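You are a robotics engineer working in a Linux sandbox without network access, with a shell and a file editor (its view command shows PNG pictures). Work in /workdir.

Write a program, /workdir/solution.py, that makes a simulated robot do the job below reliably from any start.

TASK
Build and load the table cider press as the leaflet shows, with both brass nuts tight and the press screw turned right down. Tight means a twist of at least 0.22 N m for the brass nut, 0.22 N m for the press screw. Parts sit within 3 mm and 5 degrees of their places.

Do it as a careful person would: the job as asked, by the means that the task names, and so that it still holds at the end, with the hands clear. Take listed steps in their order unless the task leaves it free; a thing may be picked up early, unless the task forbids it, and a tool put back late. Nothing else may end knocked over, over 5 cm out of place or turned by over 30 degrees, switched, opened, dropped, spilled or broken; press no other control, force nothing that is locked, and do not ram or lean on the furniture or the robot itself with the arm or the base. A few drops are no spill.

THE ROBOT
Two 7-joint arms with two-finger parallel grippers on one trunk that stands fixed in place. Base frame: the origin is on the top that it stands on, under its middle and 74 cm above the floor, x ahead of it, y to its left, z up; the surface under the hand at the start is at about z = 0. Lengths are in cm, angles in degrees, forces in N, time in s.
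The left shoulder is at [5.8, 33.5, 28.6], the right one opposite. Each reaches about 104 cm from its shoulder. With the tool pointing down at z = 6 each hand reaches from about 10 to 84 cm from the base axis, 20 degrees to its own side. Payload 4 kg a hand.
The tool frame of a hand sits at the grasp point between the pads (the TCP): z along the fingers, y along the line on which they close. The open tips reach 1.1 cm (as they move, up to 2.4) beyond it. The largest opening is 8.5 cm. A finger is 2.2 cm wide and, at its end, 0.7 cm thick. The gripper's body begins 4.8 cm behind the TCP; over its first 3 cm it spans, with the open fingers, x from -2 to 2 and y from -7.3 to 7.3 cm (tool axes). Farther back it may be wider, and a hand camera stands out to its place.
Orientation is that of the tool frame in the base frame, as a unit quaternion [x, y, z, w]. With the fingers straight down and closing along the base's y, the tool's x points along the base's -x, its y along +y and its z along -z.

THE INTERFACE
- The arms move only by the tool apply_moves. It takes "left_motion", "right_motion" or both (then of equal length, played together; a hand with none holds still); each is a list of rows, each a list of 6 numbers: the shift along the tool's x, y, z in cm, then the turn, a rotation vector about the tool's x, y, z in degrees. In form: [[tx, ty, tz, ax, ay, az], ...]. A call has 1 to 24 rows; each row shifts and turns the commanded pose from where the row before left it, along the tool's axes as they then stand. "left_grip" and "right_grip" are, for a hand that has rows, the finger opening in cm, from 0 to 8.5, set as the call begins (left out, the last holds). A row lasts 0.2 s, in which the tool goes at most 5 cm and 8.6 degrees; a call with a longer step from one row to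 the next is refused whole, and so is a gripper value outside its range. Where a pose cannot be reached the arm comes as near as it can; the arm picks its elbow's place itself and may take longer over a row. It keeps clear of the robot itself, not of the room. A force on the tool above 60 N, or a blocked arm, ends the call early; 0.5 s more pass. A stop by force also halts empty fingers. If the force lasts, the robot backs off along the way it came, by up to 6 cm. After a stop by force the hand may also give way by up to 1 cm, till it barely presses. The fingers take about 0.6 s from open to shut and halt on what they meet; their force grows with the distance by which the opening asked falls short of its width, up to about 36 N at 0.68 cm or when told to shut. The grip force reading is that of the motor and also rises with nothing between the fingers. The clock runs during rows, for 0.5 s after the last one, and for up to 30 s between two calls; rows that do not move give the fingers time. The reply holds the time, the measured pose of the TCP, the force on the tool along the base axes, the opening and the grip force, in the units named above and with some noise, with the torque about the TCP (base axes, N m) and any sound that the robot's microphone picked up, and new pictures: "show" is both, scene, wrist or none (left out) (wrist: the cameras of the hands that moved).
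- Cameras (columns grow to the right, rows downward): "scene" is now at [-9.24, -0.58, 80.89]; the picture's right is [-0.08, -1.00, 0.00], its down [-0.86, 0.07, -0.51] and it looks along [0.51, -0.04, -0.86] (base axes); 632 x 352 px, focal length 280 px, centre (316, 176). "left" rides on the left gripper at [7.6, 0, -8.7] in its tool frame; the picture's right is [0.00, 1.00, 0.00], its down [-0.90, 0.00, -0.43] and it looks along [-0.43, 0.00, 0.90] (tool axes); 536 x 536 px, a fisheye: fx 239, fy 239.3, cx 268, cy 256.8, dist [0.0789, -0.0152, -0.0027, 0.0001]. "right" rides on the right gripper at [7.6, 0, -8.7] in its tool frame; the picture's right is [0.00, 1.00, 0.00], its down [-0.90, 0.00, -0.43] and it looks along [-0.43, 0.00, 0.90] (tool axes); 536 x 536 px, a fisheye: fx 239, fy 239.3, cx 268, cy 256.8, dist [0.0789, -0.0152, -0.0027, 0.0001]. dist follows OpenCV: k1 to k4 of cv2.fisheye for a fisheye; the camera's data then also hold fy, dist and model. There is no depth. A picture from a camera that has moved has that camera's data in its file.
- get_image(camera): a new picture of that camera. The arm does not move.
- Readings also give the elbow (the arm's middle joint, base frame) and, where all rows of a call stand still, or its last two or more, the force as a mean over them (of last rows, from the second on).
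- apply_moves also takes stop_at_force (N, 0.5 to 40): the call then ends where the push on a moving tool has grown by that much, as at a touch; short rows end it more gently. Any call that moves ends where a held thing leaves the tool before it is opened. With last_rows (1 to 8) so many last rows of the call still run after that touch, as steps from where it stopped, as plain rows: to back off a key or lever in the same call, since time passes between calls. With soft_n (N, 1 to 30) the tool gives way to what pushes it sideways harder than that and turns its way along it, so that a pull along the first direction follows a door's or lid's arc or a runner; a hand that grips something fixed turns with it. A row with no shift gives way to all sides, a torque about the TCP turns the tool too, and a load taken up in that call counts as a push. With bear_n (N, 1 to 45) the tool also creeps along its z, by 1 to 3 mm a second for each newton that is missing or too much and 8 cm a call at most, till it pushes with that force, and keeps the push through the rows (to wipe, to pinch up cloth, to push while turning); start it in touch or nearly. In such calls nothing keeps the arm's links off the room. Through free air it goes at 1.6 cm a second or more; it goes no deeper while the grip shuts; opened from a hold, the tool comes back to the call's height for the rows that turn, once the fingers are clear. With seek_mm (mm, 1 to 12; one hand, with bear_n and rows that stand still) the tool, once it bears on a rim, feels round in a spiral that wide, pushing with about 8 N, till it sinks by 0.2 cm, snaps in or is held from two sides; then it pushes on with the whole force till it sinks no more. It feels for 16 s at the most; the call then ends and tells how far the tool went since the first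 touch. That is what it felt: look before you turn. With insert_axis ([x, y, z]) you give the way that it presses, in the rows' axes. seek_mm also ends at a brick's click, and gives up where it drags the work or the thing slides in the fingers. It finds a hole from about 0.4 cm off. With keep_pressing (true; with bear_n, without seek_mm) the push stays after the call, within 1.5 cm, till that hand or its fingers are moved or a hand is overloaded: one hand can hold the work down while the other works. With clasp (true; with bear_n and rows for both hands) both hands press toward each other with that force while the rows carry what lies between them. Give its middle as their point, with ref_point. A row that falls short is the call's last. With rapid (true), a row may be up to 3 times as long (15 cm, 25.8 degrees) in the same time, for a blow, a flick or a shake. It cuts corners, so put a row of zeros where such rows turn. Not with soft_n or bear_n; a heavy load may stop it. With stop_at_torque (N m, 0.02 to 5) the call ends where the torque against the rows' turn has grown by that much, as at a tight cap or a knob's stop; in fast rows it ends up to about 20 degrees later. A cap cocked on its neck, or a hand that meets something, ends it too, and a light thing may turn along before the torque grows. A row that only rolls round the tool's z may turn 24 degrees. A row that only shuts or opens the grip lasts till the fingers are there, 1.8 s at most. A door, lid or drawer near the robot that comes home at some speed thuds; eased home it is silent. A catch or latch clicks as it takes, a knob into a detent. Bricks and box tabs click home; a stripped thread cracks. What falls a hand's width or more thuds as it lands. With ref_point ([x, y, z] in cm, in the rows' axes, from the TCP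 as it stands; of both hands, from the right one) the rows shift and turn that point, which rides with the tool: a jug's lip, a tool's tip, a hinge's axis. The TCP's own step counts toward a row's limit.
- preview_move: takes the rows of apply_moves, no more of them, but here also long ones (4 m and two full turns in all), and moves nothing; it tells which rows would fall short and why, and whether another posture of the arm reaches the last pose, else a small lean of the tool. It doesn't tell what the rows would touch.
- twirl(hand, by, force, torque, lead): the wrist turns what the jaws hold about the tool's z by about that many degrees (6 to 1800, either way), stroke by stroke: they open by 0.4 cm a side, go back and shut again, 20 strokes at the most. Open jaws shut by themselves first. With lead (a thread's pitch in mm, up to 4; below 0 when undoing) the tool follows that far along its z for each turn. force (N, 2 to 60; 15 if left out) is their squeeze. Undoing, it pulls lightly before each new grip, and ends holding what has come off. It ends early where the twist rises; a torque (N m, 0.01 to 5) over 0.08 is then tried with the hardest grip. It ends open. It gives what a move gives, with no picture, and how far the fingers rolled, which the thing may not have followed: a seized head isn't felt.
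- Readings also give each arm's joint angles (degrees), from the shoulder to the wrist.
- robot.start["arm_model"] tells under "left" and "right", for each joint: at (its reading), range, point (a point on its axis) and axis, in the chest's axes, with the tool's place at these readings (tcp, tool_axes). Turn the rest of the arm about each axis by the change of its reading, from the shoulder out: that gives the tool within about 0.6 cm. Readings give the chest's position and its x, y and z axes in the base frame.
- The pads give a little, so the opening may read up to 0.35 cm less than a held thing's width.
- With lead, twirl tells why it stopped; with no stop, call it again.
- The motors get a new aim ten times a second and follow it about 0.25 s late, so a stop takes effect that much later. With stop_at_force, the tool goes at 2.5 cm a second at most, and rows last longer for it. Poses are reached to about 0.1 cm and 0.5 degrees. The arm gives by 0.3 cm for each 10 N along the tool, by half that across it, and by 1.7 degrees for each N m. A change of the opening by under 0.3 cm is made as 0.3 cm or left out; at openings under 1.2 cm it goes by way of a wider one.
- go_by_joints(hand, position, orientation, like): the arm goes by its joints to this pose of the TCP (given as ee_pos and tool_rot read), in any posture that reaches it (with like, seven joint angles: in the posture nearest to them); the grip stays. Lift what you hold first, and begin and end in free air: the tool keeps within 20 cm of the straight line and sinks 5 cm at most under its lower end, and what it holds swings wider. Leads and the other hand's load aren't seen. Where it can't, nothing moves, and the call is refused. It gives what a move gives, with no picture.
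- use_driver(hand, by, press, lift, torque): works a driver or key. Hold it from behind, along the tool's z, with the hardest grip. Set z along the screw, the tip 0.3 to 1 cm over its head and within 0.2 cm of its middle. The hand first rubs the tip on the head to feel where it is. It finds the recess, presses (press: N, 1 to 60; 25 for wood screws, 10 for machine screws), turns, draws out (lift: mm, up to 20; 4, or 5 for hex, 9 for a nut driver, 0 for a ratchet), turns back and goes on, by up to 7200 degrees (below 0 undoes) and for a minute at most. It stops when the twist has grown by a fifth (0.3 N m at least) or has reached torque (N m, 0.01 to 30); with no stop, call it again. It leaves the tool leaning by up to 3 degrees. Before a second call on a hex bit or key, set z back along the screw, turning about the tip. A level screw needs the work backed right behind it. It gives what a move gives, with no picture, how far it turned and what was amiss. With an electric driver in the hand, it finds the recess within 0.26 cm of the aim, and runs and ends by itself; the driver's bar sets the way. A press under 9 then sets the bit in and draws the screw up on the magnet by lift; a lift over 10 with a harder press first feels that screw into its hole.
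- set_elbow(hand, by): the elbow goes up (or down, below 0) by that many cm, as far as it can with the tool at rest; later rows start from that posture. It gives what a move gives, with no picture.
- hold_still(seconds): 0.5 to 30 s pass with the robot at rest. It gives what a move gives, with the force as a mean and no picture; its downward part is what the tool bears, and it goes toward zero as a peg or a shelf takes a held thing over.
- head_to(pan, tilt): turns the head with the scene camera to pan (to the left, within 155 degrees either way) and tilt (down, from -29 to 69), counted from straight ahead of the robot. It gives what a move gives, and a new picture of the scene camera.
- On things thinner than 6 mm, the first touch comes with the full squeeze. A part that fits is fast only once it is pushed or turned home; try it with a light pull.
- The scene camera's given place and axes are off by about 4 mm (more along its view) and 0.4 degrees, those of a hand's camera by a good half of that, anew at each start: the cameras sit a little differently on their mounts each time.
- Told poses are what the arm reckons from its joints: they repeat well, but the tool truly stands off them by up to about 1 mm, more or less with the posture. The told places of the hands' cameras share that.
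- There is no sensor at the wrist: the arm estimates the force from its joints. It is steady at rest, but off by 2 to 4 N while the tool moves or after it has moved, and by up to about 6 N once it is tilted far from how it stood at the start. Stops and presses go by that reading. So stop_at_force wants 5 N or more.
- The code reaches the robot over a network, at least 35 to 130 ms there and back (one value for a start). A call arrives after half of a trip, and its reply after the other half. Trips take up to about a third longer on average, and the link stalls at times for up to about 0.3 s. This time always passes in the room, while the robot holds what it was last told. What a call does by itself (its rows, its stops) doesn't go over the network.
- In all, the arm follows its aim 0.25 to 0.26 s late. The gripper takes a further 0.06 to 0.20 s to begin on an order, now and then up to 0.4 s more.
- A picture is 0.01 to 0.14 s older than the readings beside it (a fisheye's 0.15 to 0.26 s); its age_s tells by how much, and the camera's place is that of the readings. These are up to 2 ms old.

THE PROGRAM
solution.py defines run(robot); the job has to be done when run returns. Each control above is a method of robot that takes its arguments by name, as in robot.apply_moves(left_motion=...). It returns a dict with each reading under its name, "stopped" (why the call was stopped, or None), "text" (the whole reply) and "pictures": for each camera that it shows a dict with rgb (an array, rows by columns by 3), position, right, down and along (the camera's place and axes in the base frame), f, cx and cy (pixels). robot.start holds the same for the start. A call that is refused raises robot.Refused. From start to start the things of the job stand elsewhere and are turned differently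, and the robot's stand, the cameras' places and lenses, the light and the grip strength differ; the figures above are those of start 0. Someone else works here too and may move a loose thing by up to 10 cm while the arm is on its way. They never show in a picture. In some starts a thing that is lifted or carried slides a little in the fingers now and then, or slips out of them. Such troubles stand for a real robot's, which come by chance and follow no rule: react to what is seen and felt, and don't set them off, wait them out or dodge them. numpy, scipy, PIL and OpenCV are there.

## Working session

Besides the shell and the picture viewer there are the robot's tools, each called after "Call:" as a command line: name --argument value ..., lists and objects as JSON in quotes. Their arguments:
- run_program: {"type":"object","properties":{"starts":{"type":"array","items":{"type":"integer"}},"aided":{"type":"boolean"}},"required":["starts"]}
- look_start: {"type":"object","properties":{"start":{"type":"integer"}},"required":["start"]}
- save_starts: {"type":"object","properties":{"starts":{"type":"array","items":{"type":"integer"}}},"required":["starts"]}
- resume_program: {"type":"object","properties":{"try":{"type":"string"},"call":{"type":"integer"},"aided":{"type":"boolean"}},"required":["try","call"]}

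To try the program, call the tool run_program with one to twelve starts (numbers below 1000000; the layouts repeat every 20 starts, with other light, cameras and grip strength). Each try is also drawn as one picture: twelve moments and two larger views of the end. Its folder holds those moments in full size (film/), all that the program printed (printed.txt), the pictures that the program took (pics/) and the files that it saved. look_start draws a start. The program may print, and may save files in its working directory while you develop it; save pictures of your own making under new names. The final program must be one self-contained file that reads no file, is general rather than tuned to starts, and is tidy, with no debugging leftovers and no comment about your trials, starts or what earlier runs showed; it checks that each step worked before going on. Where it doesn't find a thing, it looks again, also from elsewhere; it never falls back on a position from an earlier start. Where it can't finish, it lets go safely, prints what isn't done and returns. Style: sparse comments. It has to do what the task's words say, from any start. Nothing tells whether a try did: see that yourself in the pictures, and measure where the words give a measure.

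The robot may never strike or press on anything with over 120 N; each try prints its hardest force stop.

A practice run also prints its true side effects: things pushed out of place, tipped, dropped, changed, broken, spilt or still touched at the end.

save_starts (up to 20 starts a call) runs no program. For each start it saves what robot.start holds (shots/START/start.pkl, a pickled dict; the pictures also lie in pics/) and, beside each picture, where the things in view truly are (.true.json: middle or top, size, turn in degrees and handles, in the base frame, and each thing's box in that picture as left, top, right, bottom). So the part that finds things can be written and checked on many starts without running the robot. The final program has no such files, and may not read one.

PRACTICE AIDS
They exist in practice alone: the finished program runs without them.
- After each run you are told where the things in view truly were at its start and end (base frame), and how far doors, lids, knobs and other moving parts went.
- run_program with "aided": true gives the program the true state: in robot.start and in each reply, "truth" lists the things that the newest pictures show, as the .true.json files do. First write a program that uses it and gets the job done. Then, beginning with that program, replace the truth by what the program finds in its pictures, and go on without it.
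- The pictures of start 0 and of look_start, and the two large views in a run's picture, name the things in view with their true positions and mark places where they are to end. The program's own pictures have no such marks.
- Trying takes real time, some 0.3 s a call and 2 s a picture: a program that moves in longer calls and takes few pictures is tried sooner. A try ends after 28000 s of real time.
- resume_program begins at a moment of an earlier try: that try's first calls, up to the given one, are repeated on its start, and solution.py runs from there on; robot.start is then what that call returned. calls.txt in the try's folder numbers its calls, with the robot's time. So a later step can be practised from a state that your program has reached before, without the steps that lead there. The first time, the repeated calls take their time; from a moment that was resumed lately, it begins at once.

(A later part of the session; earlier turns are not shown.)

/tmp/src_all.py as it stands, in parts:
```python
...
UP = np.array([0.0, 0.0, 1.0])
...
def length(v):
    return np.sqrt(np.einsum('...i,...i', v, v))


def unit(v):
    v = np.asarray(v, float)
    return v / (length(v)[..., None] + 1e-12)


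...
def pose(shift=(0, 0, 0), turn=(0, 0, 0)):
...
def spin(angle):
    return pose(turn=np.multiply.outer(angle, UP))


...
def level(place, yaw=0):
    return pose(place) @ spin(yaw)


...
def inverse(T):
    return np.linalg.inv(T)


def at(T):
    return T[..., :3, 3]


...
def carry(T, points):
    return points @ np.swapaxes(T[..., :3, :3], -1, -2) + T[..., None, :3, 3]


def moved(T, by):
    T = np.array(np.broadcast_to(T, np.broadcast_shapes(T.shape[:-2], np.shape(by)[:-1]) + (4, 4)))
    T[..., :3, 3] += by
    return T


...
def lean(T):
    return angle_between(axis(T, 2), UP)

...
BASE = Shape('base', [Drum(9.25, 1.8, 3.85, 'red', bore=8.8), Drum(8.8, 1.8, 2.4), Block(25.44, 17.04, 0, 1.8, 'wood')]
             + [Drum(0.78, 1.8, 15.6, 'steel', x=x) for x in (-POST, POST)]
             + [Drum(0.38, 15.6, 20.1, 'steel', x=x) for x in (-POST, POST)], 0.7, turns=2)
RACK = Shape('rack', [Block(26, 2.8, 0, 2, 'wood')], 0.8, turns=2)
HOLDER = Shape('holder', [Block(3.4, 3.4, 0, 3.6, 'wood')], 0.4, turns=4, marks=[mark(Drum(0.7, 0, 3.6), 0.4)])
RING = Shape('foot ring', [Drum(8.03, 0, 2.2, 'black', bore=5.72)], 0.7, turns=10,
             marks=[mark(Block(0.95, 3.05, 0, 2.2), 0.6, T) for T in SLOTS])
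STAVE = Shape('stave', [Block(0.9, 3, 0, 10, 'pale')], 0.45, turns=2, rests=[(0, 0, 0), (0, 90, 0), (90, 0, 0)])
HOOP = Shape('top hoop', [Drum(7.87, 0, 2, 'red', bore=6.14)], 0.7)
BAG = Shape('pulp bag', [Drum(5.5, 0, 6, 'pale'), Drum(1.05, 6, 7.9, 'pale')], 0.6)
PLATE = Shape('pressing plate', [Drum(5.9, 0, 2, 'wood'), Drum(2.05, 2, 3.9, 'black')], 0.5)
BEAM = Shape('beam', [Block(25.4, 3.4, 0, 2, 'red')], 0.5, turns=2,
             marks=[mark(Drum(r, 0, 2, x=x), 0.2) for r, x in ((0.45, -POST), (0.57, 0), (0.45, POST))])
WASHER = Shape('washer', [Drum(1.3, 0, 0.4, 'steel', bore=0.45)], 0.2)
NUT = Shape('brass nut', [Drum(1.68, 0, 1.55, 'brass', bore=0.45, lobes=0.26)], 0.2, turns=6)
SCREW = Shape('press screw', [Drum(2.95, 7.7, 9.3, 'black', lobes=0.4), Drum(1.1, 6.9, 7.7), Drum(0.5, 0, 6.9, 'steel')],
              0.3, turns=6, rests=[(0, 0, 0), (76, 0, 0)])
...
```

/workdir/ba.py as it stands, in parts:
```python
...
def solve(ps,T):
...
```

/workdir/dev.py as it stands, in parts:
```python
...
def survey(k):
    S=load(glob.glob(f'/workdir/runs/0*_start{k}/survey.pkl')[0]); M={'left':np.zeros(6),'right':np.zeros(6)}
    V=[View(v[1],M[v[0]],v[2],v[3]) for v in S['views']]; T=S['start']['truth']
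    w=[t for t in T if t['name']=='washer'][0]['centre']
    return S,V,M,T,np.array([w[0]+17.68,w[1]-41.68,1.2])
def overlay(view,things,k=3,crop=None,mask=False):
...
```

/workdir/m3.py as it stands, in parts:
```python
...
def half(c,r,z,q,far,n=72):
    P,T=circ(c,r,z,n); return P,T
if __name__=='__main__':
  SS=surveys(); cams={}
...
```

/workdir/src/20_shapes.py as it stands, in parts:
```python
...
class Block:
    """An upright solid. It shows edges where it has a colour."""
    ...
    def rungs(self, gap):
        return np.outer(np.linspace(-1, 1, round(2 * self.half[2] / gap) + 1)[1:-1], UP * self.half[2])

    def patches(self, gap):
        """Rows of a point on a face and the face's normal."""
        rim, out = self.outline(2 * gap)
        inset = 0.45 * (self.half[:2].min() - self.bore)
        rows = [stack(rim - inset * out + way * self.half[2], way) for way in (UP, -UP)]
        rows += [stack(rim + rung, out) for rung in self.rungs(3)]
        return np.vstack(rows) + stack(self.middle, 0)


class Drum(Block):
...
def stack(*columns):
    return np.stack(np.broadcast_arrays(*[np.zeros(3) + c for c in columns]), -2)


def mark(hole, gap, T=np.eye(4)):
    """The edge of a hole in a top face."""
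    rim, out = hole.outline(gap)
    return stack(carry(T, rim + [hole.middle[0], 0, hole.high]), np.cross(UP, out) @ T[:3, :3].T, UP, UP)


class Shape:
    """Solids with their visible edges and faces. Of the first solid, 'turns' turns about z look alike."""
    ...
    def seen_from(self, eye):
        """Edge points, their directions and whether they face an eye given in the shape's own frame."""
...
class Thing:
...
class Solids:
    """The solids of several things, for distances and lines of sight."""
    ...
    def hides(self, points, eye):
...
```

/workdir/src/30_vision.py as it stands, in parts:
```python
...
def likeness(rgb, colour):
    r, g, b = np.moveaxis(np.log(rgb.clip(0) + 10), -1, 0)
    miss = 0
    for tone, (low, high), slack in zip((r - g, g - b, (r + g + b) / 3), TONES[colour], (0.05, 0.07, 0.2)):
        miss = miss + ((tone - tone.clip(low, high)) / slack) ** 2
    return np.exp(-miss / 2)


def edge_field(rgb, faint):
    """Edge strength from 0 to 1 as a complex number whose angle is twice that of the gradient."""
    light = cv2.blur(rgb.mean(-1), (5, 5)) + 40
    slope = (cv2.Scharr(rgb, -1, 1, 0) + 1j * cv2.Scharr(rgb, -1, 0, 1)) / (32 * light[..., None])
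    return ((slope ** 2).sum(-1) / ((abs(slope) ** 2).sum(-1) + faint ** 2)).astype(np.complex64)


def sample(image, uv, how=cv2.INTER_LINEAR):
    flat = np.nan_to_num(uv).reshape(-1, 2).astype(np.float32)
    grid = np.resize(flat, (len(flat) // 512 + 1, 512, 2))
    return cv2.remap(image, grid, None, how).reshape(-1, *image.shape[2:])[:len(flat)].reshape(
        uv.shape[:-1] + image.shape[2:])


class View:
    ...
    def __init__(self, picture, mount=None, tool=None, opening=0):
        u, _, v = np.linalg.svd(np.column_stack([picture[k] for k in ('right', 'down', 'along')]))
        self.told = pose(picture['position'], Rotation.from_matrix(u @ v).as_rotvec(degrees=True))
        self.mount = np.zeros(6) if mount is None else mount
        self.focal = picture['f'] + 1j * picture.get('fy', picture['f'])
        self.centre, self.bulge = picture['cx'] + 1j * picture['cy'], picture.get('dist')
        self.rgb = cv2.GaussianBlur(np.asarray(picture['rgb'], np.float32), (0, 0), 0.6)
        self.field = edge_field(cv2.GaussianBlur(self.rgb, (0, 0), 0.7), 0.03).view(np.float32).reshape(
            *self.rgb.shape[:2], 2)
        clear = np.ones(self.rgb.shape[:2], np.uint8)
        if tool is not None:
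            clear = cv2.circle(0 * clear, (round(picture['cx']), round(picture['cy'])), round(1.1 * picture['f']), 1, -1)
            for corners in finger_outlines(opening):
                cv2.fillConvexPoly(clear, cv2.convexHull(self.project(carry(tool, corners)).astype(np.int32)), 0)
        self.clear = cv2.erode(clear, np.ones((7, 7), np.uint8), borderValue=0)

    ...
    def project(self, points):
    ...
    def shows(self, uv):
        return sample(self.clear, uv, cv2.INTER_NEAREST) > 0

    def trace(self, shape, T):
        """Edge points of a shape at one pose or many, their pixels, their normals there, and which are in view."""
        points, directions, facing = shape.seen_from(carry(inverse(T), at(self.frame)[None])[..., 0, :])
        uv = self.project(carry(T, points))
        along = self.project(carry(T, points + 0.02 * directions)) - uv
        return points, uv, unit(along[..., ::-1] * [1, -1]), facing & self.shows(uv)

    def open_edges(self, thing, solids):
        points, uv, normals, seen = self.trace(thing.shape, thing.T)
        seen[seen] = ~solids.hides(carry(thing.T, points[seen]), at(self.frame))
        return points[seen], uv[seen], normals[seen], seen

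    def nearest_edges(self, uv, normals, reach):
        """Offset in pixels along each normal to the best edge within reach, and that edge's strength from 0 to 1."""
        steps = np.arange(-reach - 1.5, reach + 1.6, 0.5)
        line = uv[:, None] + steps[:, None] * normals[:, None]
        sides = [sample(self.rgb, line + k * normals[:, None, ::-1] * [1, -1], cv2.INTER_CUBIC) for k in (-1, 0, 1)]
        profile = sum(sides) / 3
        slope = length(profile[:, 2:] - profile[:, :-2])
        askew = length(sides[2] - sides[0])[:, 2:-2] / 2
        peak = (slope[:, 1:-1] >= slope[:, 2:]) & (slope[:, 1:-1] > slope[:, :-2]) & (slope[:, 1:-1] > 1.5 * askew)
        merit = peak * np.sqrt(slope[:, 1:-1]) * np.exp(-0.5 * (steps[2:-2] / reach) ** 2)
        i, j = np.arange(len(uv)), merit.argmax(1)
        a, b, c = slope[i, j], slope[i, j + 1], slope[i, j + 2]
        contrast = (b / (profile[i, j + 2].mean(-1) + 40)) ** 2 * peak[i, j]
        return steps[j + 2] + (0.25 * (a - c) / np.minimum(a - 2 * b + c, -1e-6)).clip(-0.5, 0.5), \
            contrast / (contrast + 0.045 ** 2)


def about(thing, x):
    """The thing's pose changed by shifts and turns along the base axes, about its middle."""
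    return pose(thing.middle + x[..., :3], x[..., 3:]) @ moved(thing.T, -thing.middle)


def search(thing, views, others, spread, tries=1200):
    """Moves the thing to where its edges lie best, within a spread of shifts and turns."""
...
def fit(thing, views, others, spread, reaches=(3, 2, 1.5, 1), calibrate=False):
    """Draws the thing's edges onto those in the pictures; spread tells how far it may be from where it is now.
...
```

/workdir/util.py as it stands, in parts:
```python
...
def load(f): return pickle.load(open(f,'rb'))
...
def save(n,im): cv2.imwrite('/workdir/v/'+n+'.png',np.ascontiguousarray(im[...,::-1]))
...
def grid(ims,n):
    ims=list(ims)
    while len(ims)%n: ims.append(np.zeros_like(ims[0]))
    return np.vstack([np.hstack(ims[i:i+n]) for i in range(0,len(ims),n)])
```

View /workdir/v/a.png

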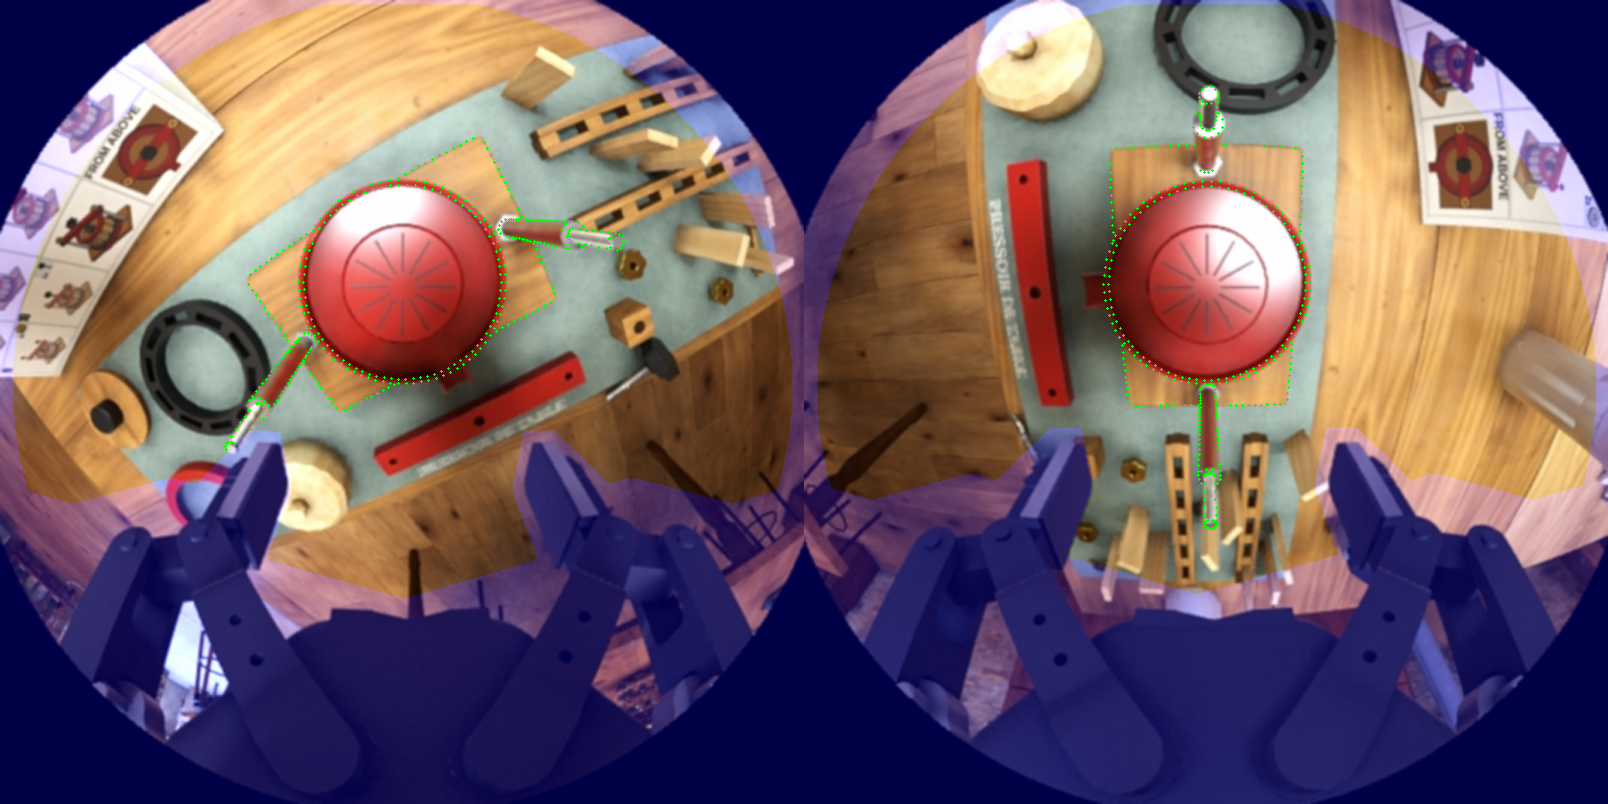

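```bash
cd /workdir && python3 - <<'E'
t=open('src/30_vision.py').read()
t=t.replace("round(1.1 * picture['f'])","round(1.14 * picture['f'])")
t=t.replace('''    def nearest_edges(''','''    def merit(self, shape, T, opened):
        _, uv, normals, seen = self.trace(shape, T)
        field = sample(self.field, uv).view(np.complex64)[..., 0]
        return ((field * (normals @ [1, -1j]) ** 2).real * (seen & opened)).sum(-1)

    def tints(self, thing, solids):
        """How well the thing's open faces have their colours."""
        points = carry(thing.T, thing.shape.patches[:, 0])
        uv, eye = self.project(points), at(self.frame)
        facing = (unit(eye - points) * (thing.shape.patches[:, 1] @ thing.T[:3, :3].T)).sum(-1) > 0.3
        seen = facing & self.shows(uv) & ~solids.hides(points, eye)
        rgb, colours = sample(self.rgb, uv[seen]), thing.shape.colours[seen]
        return [likeness(rgb[colours == colour], colour) for colour in set(colours)]

    def nearest_edges(''')
t+='''

def proof(thing, views, others):
    """How well the pictures bear out the thing, from 0 to 1, and how many of its edge points they show."""
    solids = Solids(others + [thing])
    edges, tints = [[]], [[0.5]]
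    for view in views:
        offset, strength = view.nearest_edges(*view.open_edges(thing, solids)[1:3], 1.5)
        edges.append(strength * np.exp(-(offset / 1.2) ** 4))
        tints += view.tints(thing, solids)
    edges = np.concatenate(edges)
    return edges.sum() / (len(edges) + 3), np.concatenate(tints).mean(), len(edges)


def best_views(views, place, count=5):
    shown = [view for view in views if view.shows(view.project(place[None]))[0]]
    return sorted(shown, key=lambda view: length((at(view.frame) - place) * [1.5, 1.5, 1]))[:count]


class Map:
    """The pictures laid over one another on a level plane, where things at that height come out sharp."""

    def __init__(self, views, height, scale, colours, region):
        self.corner, self.scale = np.r_[region[0] - region[1], height], scale
        count = int(2 * region[1] * scale)
        coarse = (np.arange(count // 4) * 4 + 1.5) / scale
        points = self.corner + np.stack(np.broadcast_arrays(coarse, coarse[:, None], 0), -1)
        size = (count // 4 * 4,) * 2
        self.field, self.tints, total = 0, dict.fromkeys(colours, 0), 1e-3
        for view in views:
            ray = points - at(view.frame)
            uv = view.project(points).astype(np.float32)
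            weight = view.shows(uv) * (30 / length(ray)) ** 2 * unit(ray)[..., 2].clip(max=0) ** 4
            weight = cv2.resize(cv2.erode(weight.astype(np.float32), np.ones((3, 3))), size)
            soft = cv2.GaussianBlur(view.rgb, (0, 0), max(0.1, view.focal.real / abs(ray[0, 0, 2]) / scale / 2.5))
            rgb = cv2.remap(soft, cv2.resize(uv, size), None, cv2.INTER_LINEAR)
            self.field = self.field + weight * edge_field(rgb, 0.04)
            for colour in colours:
                self.tints[colour] = self.tints[colour] + weight * likeness(rgb, colour)
            total = total + weight
        total += 0.03
        self.field = self.field / total
        self.tints = {colour: (tint / total).astype(np.float32) for colour, tint in self.tints.items()}

    def place(self, pixels):
        return self.corner + np.insert(np.asarray(pixels, float), 2, 0, -1) / self.scale

    def spread(self, image, points, weights):
        """The weighted sum of the image at these offsets from each pixel."""
        cells = np.round(points[:, :2] * self.scale).astype(int)
        edge = abs(cells).max()
        kernel = np.zeros((2 * edge + 1,) * 2, np.float32)
        np.add.at(kernel, (cells[:, 1] + edge, cells[:, 0] + edge), weights)
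        return cv2.filter2D(image, -1, kernel, borderType=cv2.BORDER_CONSTANT)

    def patch(self, colour):
        """The places of the largest patch of a colour."""
        mask = cv2.morphologyEx(np.uint8(self.tints[colour] > 0.5), cv2.MORPH_OPEN, np.ones((3, 3)))
        joined = cv2.dilate(mask, np.ones((int(4 * self.scale),) * 2))
        labels = cv2.connectedComponents(joined)[1] * mask
        largest = np.bincount(labels[labels > 0], minlength=2).argmax()
        return self.place(np.argwhere((labels == largest) & (labels > 0))[:, ::-1])


def likely_poses(shape, rest, floor, views, region, count):
    """Poses of a shape that rests in a given way on a floor, by matching its look from above."""
    hull = carry(rest, shape.hull)
    rest = moved(rest, [*-(hull.min(0) + hull.max(0))[:2] / 2, floor - hull[:, 2].min()])
    alone, eye = Solids([Thing(shape, rest)]), 500 * UP
    points, directions, seen = shape.seen_from(carry(inverse(rest), eye[None])[0])
    points, directions = carry(rest, points), directions @ rest[:3, :3].T
    seen &= ~alone.hides(points, eye) & (abs(directions[:, 2]) < 0.7)
    height = np.median(points[seen, 2])
    seen &= abs(points[:, 2] - height) < 2.5
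    points, normals = points[seen], unit(directions[seen, :2]) @ [-1j, 1]
    patches = carry(rest, shape.patches[:, 0])
    up = (shape.patches[:, 1] @ rest[2, :3] > 0.5) & ~alone.hides(patches, eye) & (abs(patches[:, 2] - height) < 3.5)
    patches, colours = patches[up], shape.colours[up]
    size = length(points[:, :2]).max()
    scale = np.clip(20 / size, 2, 5)
    plan = Map(views, height, scale, set(colours), region)
    field = cv2.GaussianBlur(np.stack([plan.field.real, plan.field.imag], -1), (0, 0), 0.7)
    period = 360 / shape.turns if shape.turns else 1
    if lean(rest) > 1:
        period = 180 if shape is STAVE else 360
    yaws = np.linspace(0, period, int(np.radians(period) * size * scale / 2) + 1, endpoint=False)
    scores = []
    for yaw in yaws:
        wanted = (normals * np.exp(1j * np.radians(yaw))) ** 2 / len(normals)
        outline = carry(spin(yaw), points)
        edges = plan.spread(field[..., 0], outline, wanted.real) + plan.spread(field[..., 1], outline, wanted.imag)
        tint = sum(plan.spread(plan.tints[c], carry(spin(yaw), patches[colours == c]), 1 / (colours == c).sum())
                   for c in plan.tints) / len(plan.tints)
        scores.append(edges * (0.4 + tint))
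    best, which = np.max(scores, 0), np.argmax(scores, 0)
    peaks = np.argwhere((best == cv2.dilate(best, np.ones((7, 7)))) & (best > 0.1))
    peaks = peaks[np.argsort(-best[tuple(peaks.T)])[:count]]
    return [(level(plan.place(p[::-1]) * [1, 1, 0], yaws[which[tuple(p)]]) @ rest,best[tuple(p)]) for p in peaks]
'''
open('src/30_vision.py','w').write(t)
t=open('src/20_shapes.py').read()
t=t.replace("np.linspace(-1, 1, round(2 * self.half[2] / gap) + 1)[1:-1]","np.linspace(-1, 1, int(2 * self.half[2] / gap) + 2)[1:-1]").replace("for rung in self.rungs(3)]","for rung in self.rungs(min(2.5, 1.9 * self.half[2]))]")
open('src/20_shapes.py','w').write(t)
E
cat > t2.py <<'E'
from dev import *
import sys
def calib(V,C):
    for idx in ([0,1,2],[11,12,13]):
        b=Thing(BASE,level(C,135)); fit(b,[V[i] for i in idx],[],[1,1,0,0,0,3],(5,5,4,3,2,1.5,1),True)
    return b
if __name__=='__main__':
  for k in map(int,sys.argv[1:]):
    S,V,M,T,C=survey(k); b=calib(V,C); R=(np.array([48,-2]),58)
    m=Map(V,1.2,2,['teal','white'],R); print('mat',cv2.minAreaRect(m.patch('teal')[:,:2].astype('f4')))
    found=[b]
    for sh,ri,fl,n in [(STAVE,0,1.2,13),(STAVE,1,0,3),(RING,0,1.2,2),(HOOP,0,1.2,2),(BAG,0,1.2,2),(PLATE,0,1.2,2),(BEAM,0,1.2,2),(RACK,0,1.2,3),(HOLDER,0,1.2,2),(NUT,0,1.2,4),(WASHER,0,2,4),(SCREW,0,1.2,2),(SCREW,1,1.2,3)]:
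        t=time.time(); P=likely_poses(sh,sh.rests[ri],fl,V,R,n); t1=time.time()-t; o=[]
        for Tp,s in P:
            th=Thing(sh,Tp); vs=best_views(V,th.middle)
            if not vs: continue
            fit(th,vs,found,[.5,.5,.3,2,2,10],(4,3,2,1.5,1)); e,c,nn=proof(th,vs,found)
            o.append('(%.1f %.1f %.1f|s%.2f e%.2f c%.2f)'%(*th.middle,s,e,c))
        print(sh.name,ri,'%.1f %.1fs'%(t1,time.time()-t),*o)
E
python3 t2.py 24
```

```text
mat ((42.625003814697266, -8.125003814697266), (44.547725677490234, 92.98454284667969), 45.0)
stave 0 1.0 1.5s (9.8 17.0 6.0|s1.13 e0.56 c0.76) (17.0 9.8 6.1|s1.09 e0.66 c0.91) (37.2 24.2 6.1|s1.05 e0.74 c0.96) (14.4 7.2 6.2|s1.01 e0.73 c0.77) (16.8 14.9 6.1|s0.98 e0.80 c0.91) (12.9 22.1 6.1|s0.96 e0.77 c0.90) (26.0 21.1 6.1|s0.96 e0.80 c0.91) (7.8 11.2 6.2|s0.96 e0.58 c0.87) (31.1 34.2 6.2|s0.84 e0.70 c0.98) (6.9 -29.4 6.1|s0.59 e0.30 c0.93) (59.8 -52.0 6.3|s0.56 e0.13 c0.74) (8.0 -28.3 6.3|s0.55 e0.29 c0.84) (58.6 -46.7 6.1|s0.51 e0.16 c0.89)
stave 1 1.3 1.4s (15.2 -6.3 0.7|s1.09 e0.75 c0.96) (22.6 4.1 0.6|s0.64 e0.57 c0.71) (13.8 1.0 0.7|s0.63 e0.43 c0.96)
foot ring 0 0.3 0.4s (57.1 -27.5 2.2|s0.79 e0.80 c0.96) (80.0 -28.8 2.1|s0.32 e0.27 c0.19)
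top hoop 0 0.2 0.3s (82.2 -28.3 2.0|s1.15 e0.92 c0.99) (42.4 -9.8 2.6|s0.46 e0.16 c0.69)
pulp bag 0 0.3 0.4s (69.1 -12.1 4.1|s0.82 e0.53 c0.93) (79.3 -27.5 4.6|s0.52 e0.25 c0.34)
pressing plate 0 0.3 0.4s (71.1 -47.5 2.9|s0.58 e0.61 c0.90) (69.5 -11.8 3.5|s0.37 e0.32 c0.31)
beam 0 0.6 0.7s (54.8 4.0 2.0|s0.97 e0.91 c1.00) (47.5 -3.4 2.1|s0.26 e0.50 c0.14)
rack 0 0.6 0.7s (23.7 15.8 2.2|s0.96 e0.76 c0.97) (17.3 9.5 2.3|s0.73 e0.66 c0.90) (54.6 -39.3 2.3|s0.67 e0.40 c1.00)
holder 0 0.8 0.9s (39.3 15.9 3.3|s0.98 e0.80 c0.97) (74.0 -44.9 3.2|s0.40 e0.28 c0.96)
brass nut 0 0.7 0.8s (28.3 26.8 2.1|s0.65 e0.67 c0.66) (37.5 31.1 1.8|s0.41 e0.34 c0.79) (66.7 -48.1 2.2|s0.28 e0.35 c0.62) (29.5 42.7 2.1|s0.27 e0.17 c0.70)
washer 0 0.5 0.7s (25.1 33.6 1.9|s0.71 e0.55 c0.96) (20.9 29.3 2.1|s0.68 e0.58 c0.92) (55.9 7.3 2.3|s0.36 e0.28 c0.84) (71.0 -49.6 2.2|s0.36 e0.17 c0.80)
press screw 0 0.8 0.9s (5.5 -0.0 6.0|s0.42 e0.38 c0.79) (-1.6 0.0 6.1|s0.29 e0.22 c0.85)
press screw 1 2.6 2.7s (58.2 -32.7 3.2|s0.53 e0.27 c0.75) (1.4 3.6 2.9|s0.53 e0.24 c0.57) (51.3 -26.1 3.3|s0.53 e0.26 c0.51)
```

```bash
cd /workdir && cat > t3.py <<'E'
from t2 import *
R=(np.array([48,-2]),58)
def collect():
    out={}
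    for k in range(20,36):
        S,V,M,T,C=survey(k); b=calib(V,C); L=[('base',b.T)]; found=[b]
        for sh,ri,fl,n in [(RING,0,1.2,1),(HOOP,0,1.2,1),(BAG,0,1.2,1),(PLATE,0,1.2,1),(BEAM,0,1.2,1),(STAVE,0,1.2,10),(RACK,0,1.2,2),(HOLDER,0,1.2,1),(NUT,0,1.2,2),(WASHER,0,2,2),(SCREW,0,1.2,1),(SCREW,1,1.2,2)]:
            reg=R if sh not in(SCREW,HOLDER) else (C[:2]+[-3.5,23.8],14)
            for Tp,s in likely_poses(sh,sh.rests[ri],fl,V,reg,n):
                th=Thing(sh,Tp); vs=best_views(V,th.middle)
                if not vs: continue
                if sh is RING: search(th,vs[:2],found,[.3,.3,0,0,0,18],300)
                fit(th,vs,found,[.5,.5,0,0,0,10] if ri==0 else [.5,.5,.3,5,5,10],(4,3,2,1.5,1)); e,c,nn=proof(th,vs,found)
                if e>.42 and c>.45 and s>.45: L.append((sh.name+('L' if ri else ''),th.T)); found.append(th)
        m=Map(V,1.2,2,['teal'],R); r=cv2.minAreaRect(m.patch('teal')[:,:2].astype('f4'))
        print(k,np.round(r[0]-C[:2],1),np.round(r[1],1),round(r[2],1),[n[-6:] for n,_ in L if n!='stave'][6:],sum(n=='stave' for n,_ in L))
        out[k]=(M,L)
    pickle.dump(out,open('inst.pkl','wb'))
if __name__=='__main__': collect()
E
sed -i 's/joined = cv2.dilate(mask, np.ones((int(4 \* self.scale),) \* 2))/joined = mask/' src/30_vision.py; time python3 t3.py
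```

```text
20 [3.7 3.3] [34.3 93. ] 45.0 ['rack', 'ss nut', 'ss nut', 'washer', 'washer'] 10
21 [3.4 3.5] [34.3 93. ] 45.0 ['rack', 'ss nut', 'ss nut', 'washer'] 10
22 [3.6 3.5] [34.3 92.6] 45.0 ['holder', 'ss nut', 'ss nut', 'washer', 'washer', 'screwL'] 10
23 [-11.8  18.6] [33.9 38.9] 45.0 ['rack', 'holder', 'ss nut', 'ss nut', 'washer', 'washer', 'screwL'] 10
24 [3.5 3.6] [34.3 93. ] 45.0 ['rack', 'holder', 'ss nut', 'washer', 'washer'] 9
25 [3.4 3.3] [34.4 93.4] 44.7 ['rack', 'holder', 'ss nut', 'ss nut', 'washer', 'washer', 'screwL'] 9
26 [3.6 3.5] [34.3 93.3] 45.0 ['rack', 'holder', 'ss nut', 'washer', 'washer'] 10
27 [-13.7  20.5] [33.9 44.2] 45.0 ['ss nut', 'washer', 'washer', ' screw'] 9
28 [3.5 3.6] [34.3 93. ] 45.0 ['rack', 'holder', 'ss nut', 'ss nut', 'washer', 'washer', 'screwL'] 10
29 [ 20.9 -13.8] [34.1 43.6] 46.1 ['rack', 'holder', 'ss nut', 'ss nut', 'washer', 'washer', 'screwL'] 8
30 [3.3 3.5] [34.2 93.1] 45.5 ['holder', 'ss nut', 'ss nut', 'washer', 'screwL'] 9
31 [3.5 3.6] [34.3 93. ] 45.0 ['rack', 'holder', 'ss nut', 'ss nut', 'washer', 'washer', 'screwL'] 10
32 [3.5 3.6] [34.3 93. ] 45.0 ['rack', 'holder', 'ss nut', 'ss nut', 'washer', 'washer', 'screwL'] 10
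33 [3.3 3.5] [33.9 93. ] 45.0 ['rack', 'holder', 'ss nut', 'ss nut', 'washer', 'washer', 'screwL'] 10
34 [3.5 3.6] [34.3 93. ] 45.0 ['rack', 'holder', 'ss nut', 'ss nut', 'washer', 'washer', 'screwL'] 10
35 [3.7 3.8] [35. 93.] 45.0 ['holder', 'ss nut', 'ss nut', 'washer', 'washer'] 10
real	1m42.571s
user	1m43.909s
sys	0m0.940s
```

```bash
cd /workdir && cat > t4.py <<'E'
from t2 import *
I=load('inst.pkl'); VS={}
for k in I:
    if k%2==0 or k in(21,25,27):
        S,V,M,T,C=survey(k)
        for h in M: M[h][:]=I[k][0][h]
        VS[k]=V
SH={s.name:s for s in (BASE,RING,HOOP,BAG,PLATE,BEAM,STAVE,RACK,HOLDER,NUT,WASHER,SCREW)}; SH['press screwL']=SCREW
def dims(name,make,d0,spread=[.5,.5,0,0,0,10],nv=5):
    inst=[]
    for k in VS:
        for i,(n,T) in enumerate(I[k][1]):
            if n==name: inst.append([T,best_views(VS[k],at(T),nv),[Thing(SH[m],U) for j,(m,U) in enumerate(I[k][1]) if j!=i]])
    inst=inst[:24]; keys=list(d0); d=np.array(list(d0.values()),float)
    for reach in (3,2,2,1.5,1.5,1,1):
        sh=make(*d); shs=[make(*(d+1e-5*e)) for e in np.eye(len(d))]; A=np.eye(len(d))*1; B=np.zeros(len(d)); res=[]
        for it in inst:
            th=Thing(sh,it[0]); fit(th,it[1],it[2],spread,(reach,)); it[0]=th.T; so=Solids(it[2]+[th]); Js=[];os=[];ws=[]
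            for v in it[1]:
                p,uv,n,seen=v.open_edges(th,so); o,w=v.nearest_edges(uv,n,reach)
                J=[((v.trace(s,th.T)[1][seen]-uv)*n).sum(-1)/1e-5 for s in shs]
                J+=[((v.project(carry(about(th,1e-4*e),p))-uv)*n).sum(-1)/1e-4 for e in np.eye(6)]
                Js.append(np.array(J).T); os.append(o); ws.append(w/(1+(o/(.4*reach))**2)**2)
            J=np.vstack(Js);o=np.concatenate(os);w=np.concatenate(ws); H=J.T*w@J; g=J.T*w@o; m=len(d); H[m:,m:]+=np.diag(1/np.maximum(spread,1e-4)**2)
            K=H[:m,m:]@np.linalg.inv(H[m:,m:]); A+=H[:m,:m]-K@H[m:,:m]; B+=g[:m]-K@g[m:]
        d=d+np.linalg.solve(A,B)
    pr=np.array([proof(Thing(sh,it[0]),it[1],it[2])[:2] for it in inst])
    print(name,len(inst),dict(zip(keys,d.round(3).tolist())),'sd',(np.sqrt(np.diag(np.linalg.inv(A)))*.5).round(2),'proof',np.percentile(pr,[0,50],axis=0).T.ravel())
    return sh,inst
e=.001
dims('base',lambda r,b,z,l,w,h,rp,zs,rs,zt,p:Shape('',[Drum(r,1.8,z,'red',bore=b),Drum(8.8,1.8,2.4),Block(l,w,0,h,'wood')]+[Drum(rp,1.8,zs,'steel',x=x) for x in(-p,p)]+[Drum(rs,zs,zt,'steel',x=x) for x in(-p,p)],.7),dict(r=9.25,b=8.8,z=3.85,l=25.44,w=17.04,h=1.8,rp=.78,zs=15.6,rs=.38,zt=20.1,p=11))
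dims('foot ring',lambda r,b,h,a,c,s:Shape('',[Drum(r,0,h,'black',bore=b)],.7,marks=[mark(Block(a,c,0,h),.6,T) for T in spin(np.arange(10)*36)@pose((s,0,0))]),dict(r=8.03,b=5.72,h=2.2,a=.95,c=3.05,s=6.65))
dims('top hoop',lambda r,b,h:Shape('',[Drum(r,0,h,'red',bore=b)],.7),dict(r=7.87,b=6.14,h=2))
dims('pulp bag',lambda r,h,k,t,l:Shape('',[Drum(r,l,h,'pale'),Drum(k,h,t,'pale')],.6),dict(r=5.5,h=6,k=1.05,t=7.9,l=0))
dims('pressing plate',lambda r,h,k,t:Shape('',[Drum(r,0,h,'wood'),Drum(k,h,t,'black')],.5),dict(r=5.9,h=2,k=2.05,t=3.9))
dims('beam',lambda l,w,h,a,b,p:Shape('',[Block(l,w,0,h,'red')],.5,marks=[mark(Drum(r,0,h,x=x),.2) for r,x in((a,-p),(b,0),(a,p))]),dict(l=25.4,w=3.4,h=2,a=.45,b=.57,p=11))
dims('stave',lambda l,w,h:Shape('',[Block(l,w,0,h,'pale')],.45),dict(l=.9,w=3,h=10))
dims('rack',lambda l,w,h:Shape('',[Block(l,w,0,h,'wood')],.8),dict(l=26,w=2.8,h=2.01))
dims('holder',lambda l,h,r:Shape('',[Block(l,l,0,h,'wood')],.4,marks=[mark(Drum(r,0,h),.4)]),dict(l=3.4,h=3.61,r=.7))
dims('brass nut',lambda r,h,b,l:Shape('',[Drum(r,0,h,'brass',bore=b,lobes=l)],.2),dict(r=1.68,h=1.55,b=.45,l=.26),nv=3)
dims('washer',lambda r,h,b:Shape('',[Drum(r,h-.4,h,'steel',bore=b)],.2),dict(r=1.31,h=.41,b=.45),nv=3)
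dims('press screwL',lambda r,lo,hi,l,s,n,nr:Shape('',[Drum(r,lo,hi,'black',lobes=l),Drum(nr,n,lo,'black'),Drum(s,0,n,'steel')],.3),dict(r=2.95,lo=7.7,hi=9.3,l=.4,s=.5,n=6.91,nr=1.1),[.5,.5,.5,10,10,10],nv=4)
E
time python3 t4.py
```

```text
base 11 {'r': 9.232, 'b': 8.779, 'z': 3.916, 'l': 25.606, 'w': 16.987, 'h': 1.698, 'rp': 0.766, 'zs': 15.601, 'rs': 0.354, 'zt': 20.091, 'p': 10.986} sd [0.   0.   0.01 0.01 0.01 0.01 0.   0.01 0.   0.01 0.  ] proof [0.65 0.78 0.85 0.86]
foot ring 11 {'r': 7.99, 'b': 5.687, 'h': 2.143, 'a': 0.949, 'c': 3.064, 's': 6.604} sd [0. 0. 0. 0. 0. 0.] proof [0.77 0.82 0.94 0.96]
top hoop 8 {'r': 7.798, 'b': 6.107, 'h': 1.966} sd [0.   0.   0.01] proof [0.84 0.91 0.93 0.99]Traceback (most recent call last):
  File "/workdir/t4.py", line 34, in <module>
    dims('pulp bag',lambda r,h,k,t,l:Shape('',[Drum(r,l,h,'pale'),Drum(k,h,t,'pale')],.6),dict(r=5.5,h=6,k=1.05,t=7.9,l=0))
    ~~~~^^^^^^^^^^^^^^^^^^^^^^^^^^^^^^^^^^^^^^^^^^^^^^^^^^^^^^^^^^^^^^^^^^^^^^^^^^^^^^^^^^^^^^^^^^^^^^^^^^^^^^^^^^^^^^^^^^^
  File "/workdir/t4.py", line 28, in dims
    print(name,len(inst),dict(zip(keys,d.round(3).tolist())),'sd',(np.sqrt(np.diag(np.linalg.inv(A)))*.5).round(2),'proof',np.percentile(pr,[0,50],axis=0).T.ravel())
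                                                                                                                           ~~~~~~~~~~~~~^^^^^^^^^^^^^^^^^^
    return _quantile_unchecked(
        a, q, axis, out, overwrite_input, method, keepdims, weights)
    return _ureduce(a,
                    func=_quantile_ureduce_func,
    ...<5 lines>...
                    overwrite_input=overwrite_input,
                    method=method)
    r = func(a, **kwargs)
    result = _quantile(arr,
                       quantiles=q,
    ...<2 lines>...
                       out=out,
                       weights=wgt)
    slices_having_nans = np.isnan(arr[-1, ...])
                                  ~~~^^^^^^^^^
IndexError: index -1 is out of bounds for axis 0 with size 0

real	0m17.644s
user	0m16.222s
sys	0m1.354s
```

```bash
cd /workdir && python3 - <<'E'
t=open('t4.py').read()
t=t.replace("SH={s.name","for k in VS:\n    c=[x for x in survey(k)[3] if x['name']=='apple pulp bag'][0]['centre']; I[k][1].append(('pulp bag',level([c[0],c[1],1.2])))\nSH={s.name")
t=t.replace("dict(r=5.5,h=6,k","dict(r=5.4,h=5.3,k").replace("\ndims('base'","\n0 and dims('base'").replace("\ndims('foot","\n0 and dims('foot").replace("\ndims('top","\n0 and dims('top")
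t=t.replace("\ndims('pulp bag'","\nB=dims('pulp bag'")
t+='''
ims=[overlay(v,[Thing(B[0],B[1][0][0])],3,(at(B[1][0][0])+3*UP,400)) for v in B[1][0][1][:4]]
ims+=[overlay(v,[Thing(W[0],it[0])],4,(Thing(W[0],it[0]).middle,400)) for it in W[1][:4] for v in it[1][:2]]
save('a',grid(ims,4))
'''
t=t.replace("\ndims('press screwL'","\nW=dims('press screwL'")
open('t4.py','w').write(t)
E
time python3 t4.py
```

```text
pulp bag 11 {'r': 5.347, 'h': 5.102, 'k': 0.955, 't': 7.856, 'l': 0.332} sd [0.   0.01 0.01 0.02 0.02] proof [0.67 0.73 0.91 0.96]
pressing plate 11 {'r': 5.884, 'h': 1.402, 'k': 2.06, 't': 3.606} sd [0.   0.01 0.   0.01] proof [0.52 0.73 0.87 0.9 ]
beam 11 {'l': 25.344, 'w': 3.394, 'h': 1.843, 'a': 0.41, 'b': 0.605, 'p': 11.02} sd [0.01 0.   0.01 0.   0.   0.  ] proof [0.72 0.94 0.99 1.  ]
stave 24 {'l': 0.914, 'w': 3.012, 'h': 9.76} sd [0.   0.   0.01] proof [0.62 0.77 0.7  0.88]Traceback (most recent call last):
  File "/workdir/t4.py", line 40, in <module>
    dims('rack',lambda l,w,h:Shape('',[Block(l,w,0,h,'wood')],.8),dict(l=26,w=2.8,h=2.01))
    ~~~~^^^^^^^^^^^^^^^^^^^^^^^^^^^^^^^^^^^^^^^^^^^^^^^^^^^^^^^^^^^^^^^^^^^^^^^^^^^^^^^^^^
  File "/workdir/t4.py", line 23, in dims
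    J=[((v.trace(s,th.T)[1][seen]-uv)*n).sum(-1)/1e-5 for s in shs]
         ~~~~~~~~~~~~~~~~~~^^^^^^
IndexError: boolean index did not match indexed array along axis 0; size of axis is 152 but size of corresponding boolean axis is 148

real	0m19.588s
user	0m18.322s
sys	0m1.460s
```

View /workdir/v/a.png

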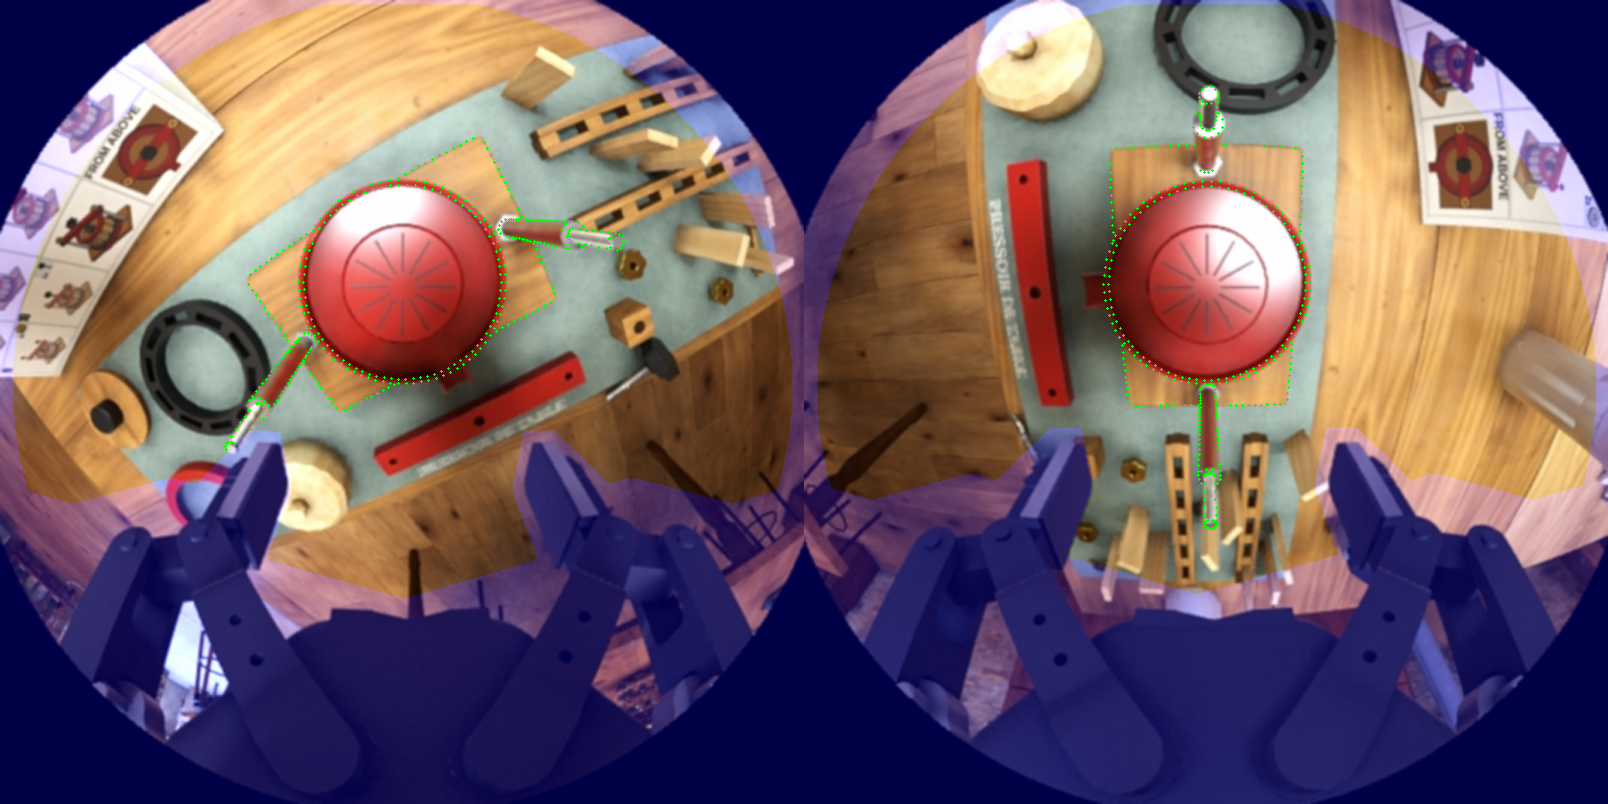

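```bash
cd /workdir && sed -i "s/^dims('pressing/0 and dims('pressing/; s/^dims('beam/0 and dims('beam/; s/^dims('stave/0 and dims('stave/; s/dict(l=26,w=2.8,h=2.01)/dict(l=26.01,w=2.81,h=2.01)/; s/dict(l=3.4,h=3.61,r=.7)/dict(l=3.41,h=3.61,r=.71)/; s/s=.5,n=6.91/s=.51,n=6.91/;s/lo=7.7,hi=9.3/lo=7.71,hi=9.3/" t4.py && time python3 t4.py
```

```text
pulp bag 11 {'r': 5.347, 'h': 5.102, 'k': 0.955, 't': 7.856, 'l': 0.332} sd [0.   0.01 0.01 0.02 0.02] proof [0.67 0.73 0.91 0.96]
rack 22 {'l': 25.909, 'w': 2.772, 'h': 2.054} sd [0.04 0.   0.01] proof [0.7  0.8  0.91 0.95]
holder 8 {'l': 3.377, 'h': 3.916, 'r': 0.665} sd [0.   0.01 0.  ] proof [0.65 0.8  0.95 0.98]
brass nut 19 {'r': 1.625, 'h': 1.605, 'b': 0.392, 'l': 0.174} sd [0.   0.01 0.   0.01] proof [0.74 0.85 0.3  0.66]
washer 20 {'r': 1.301, 'h': 0.263, 'b': 0.385} sd [0.   0.01 0.  ] proof [0.6  0.7  0.89 0.97]
press screwL 6 {'r': 2.715, 'lo': 7.724, 'hi': 9.244, 'l': 0.291, 's': 0.457, 'n': 6.882, 'nr': 1.099} sd [0.01 0.02 0.02 0.02 0.   0.02 0.01] proof [0.59 0.67 0.93 0.97]
real	0m20.902s
user	0m18.868s
sys	0m2.262s
```

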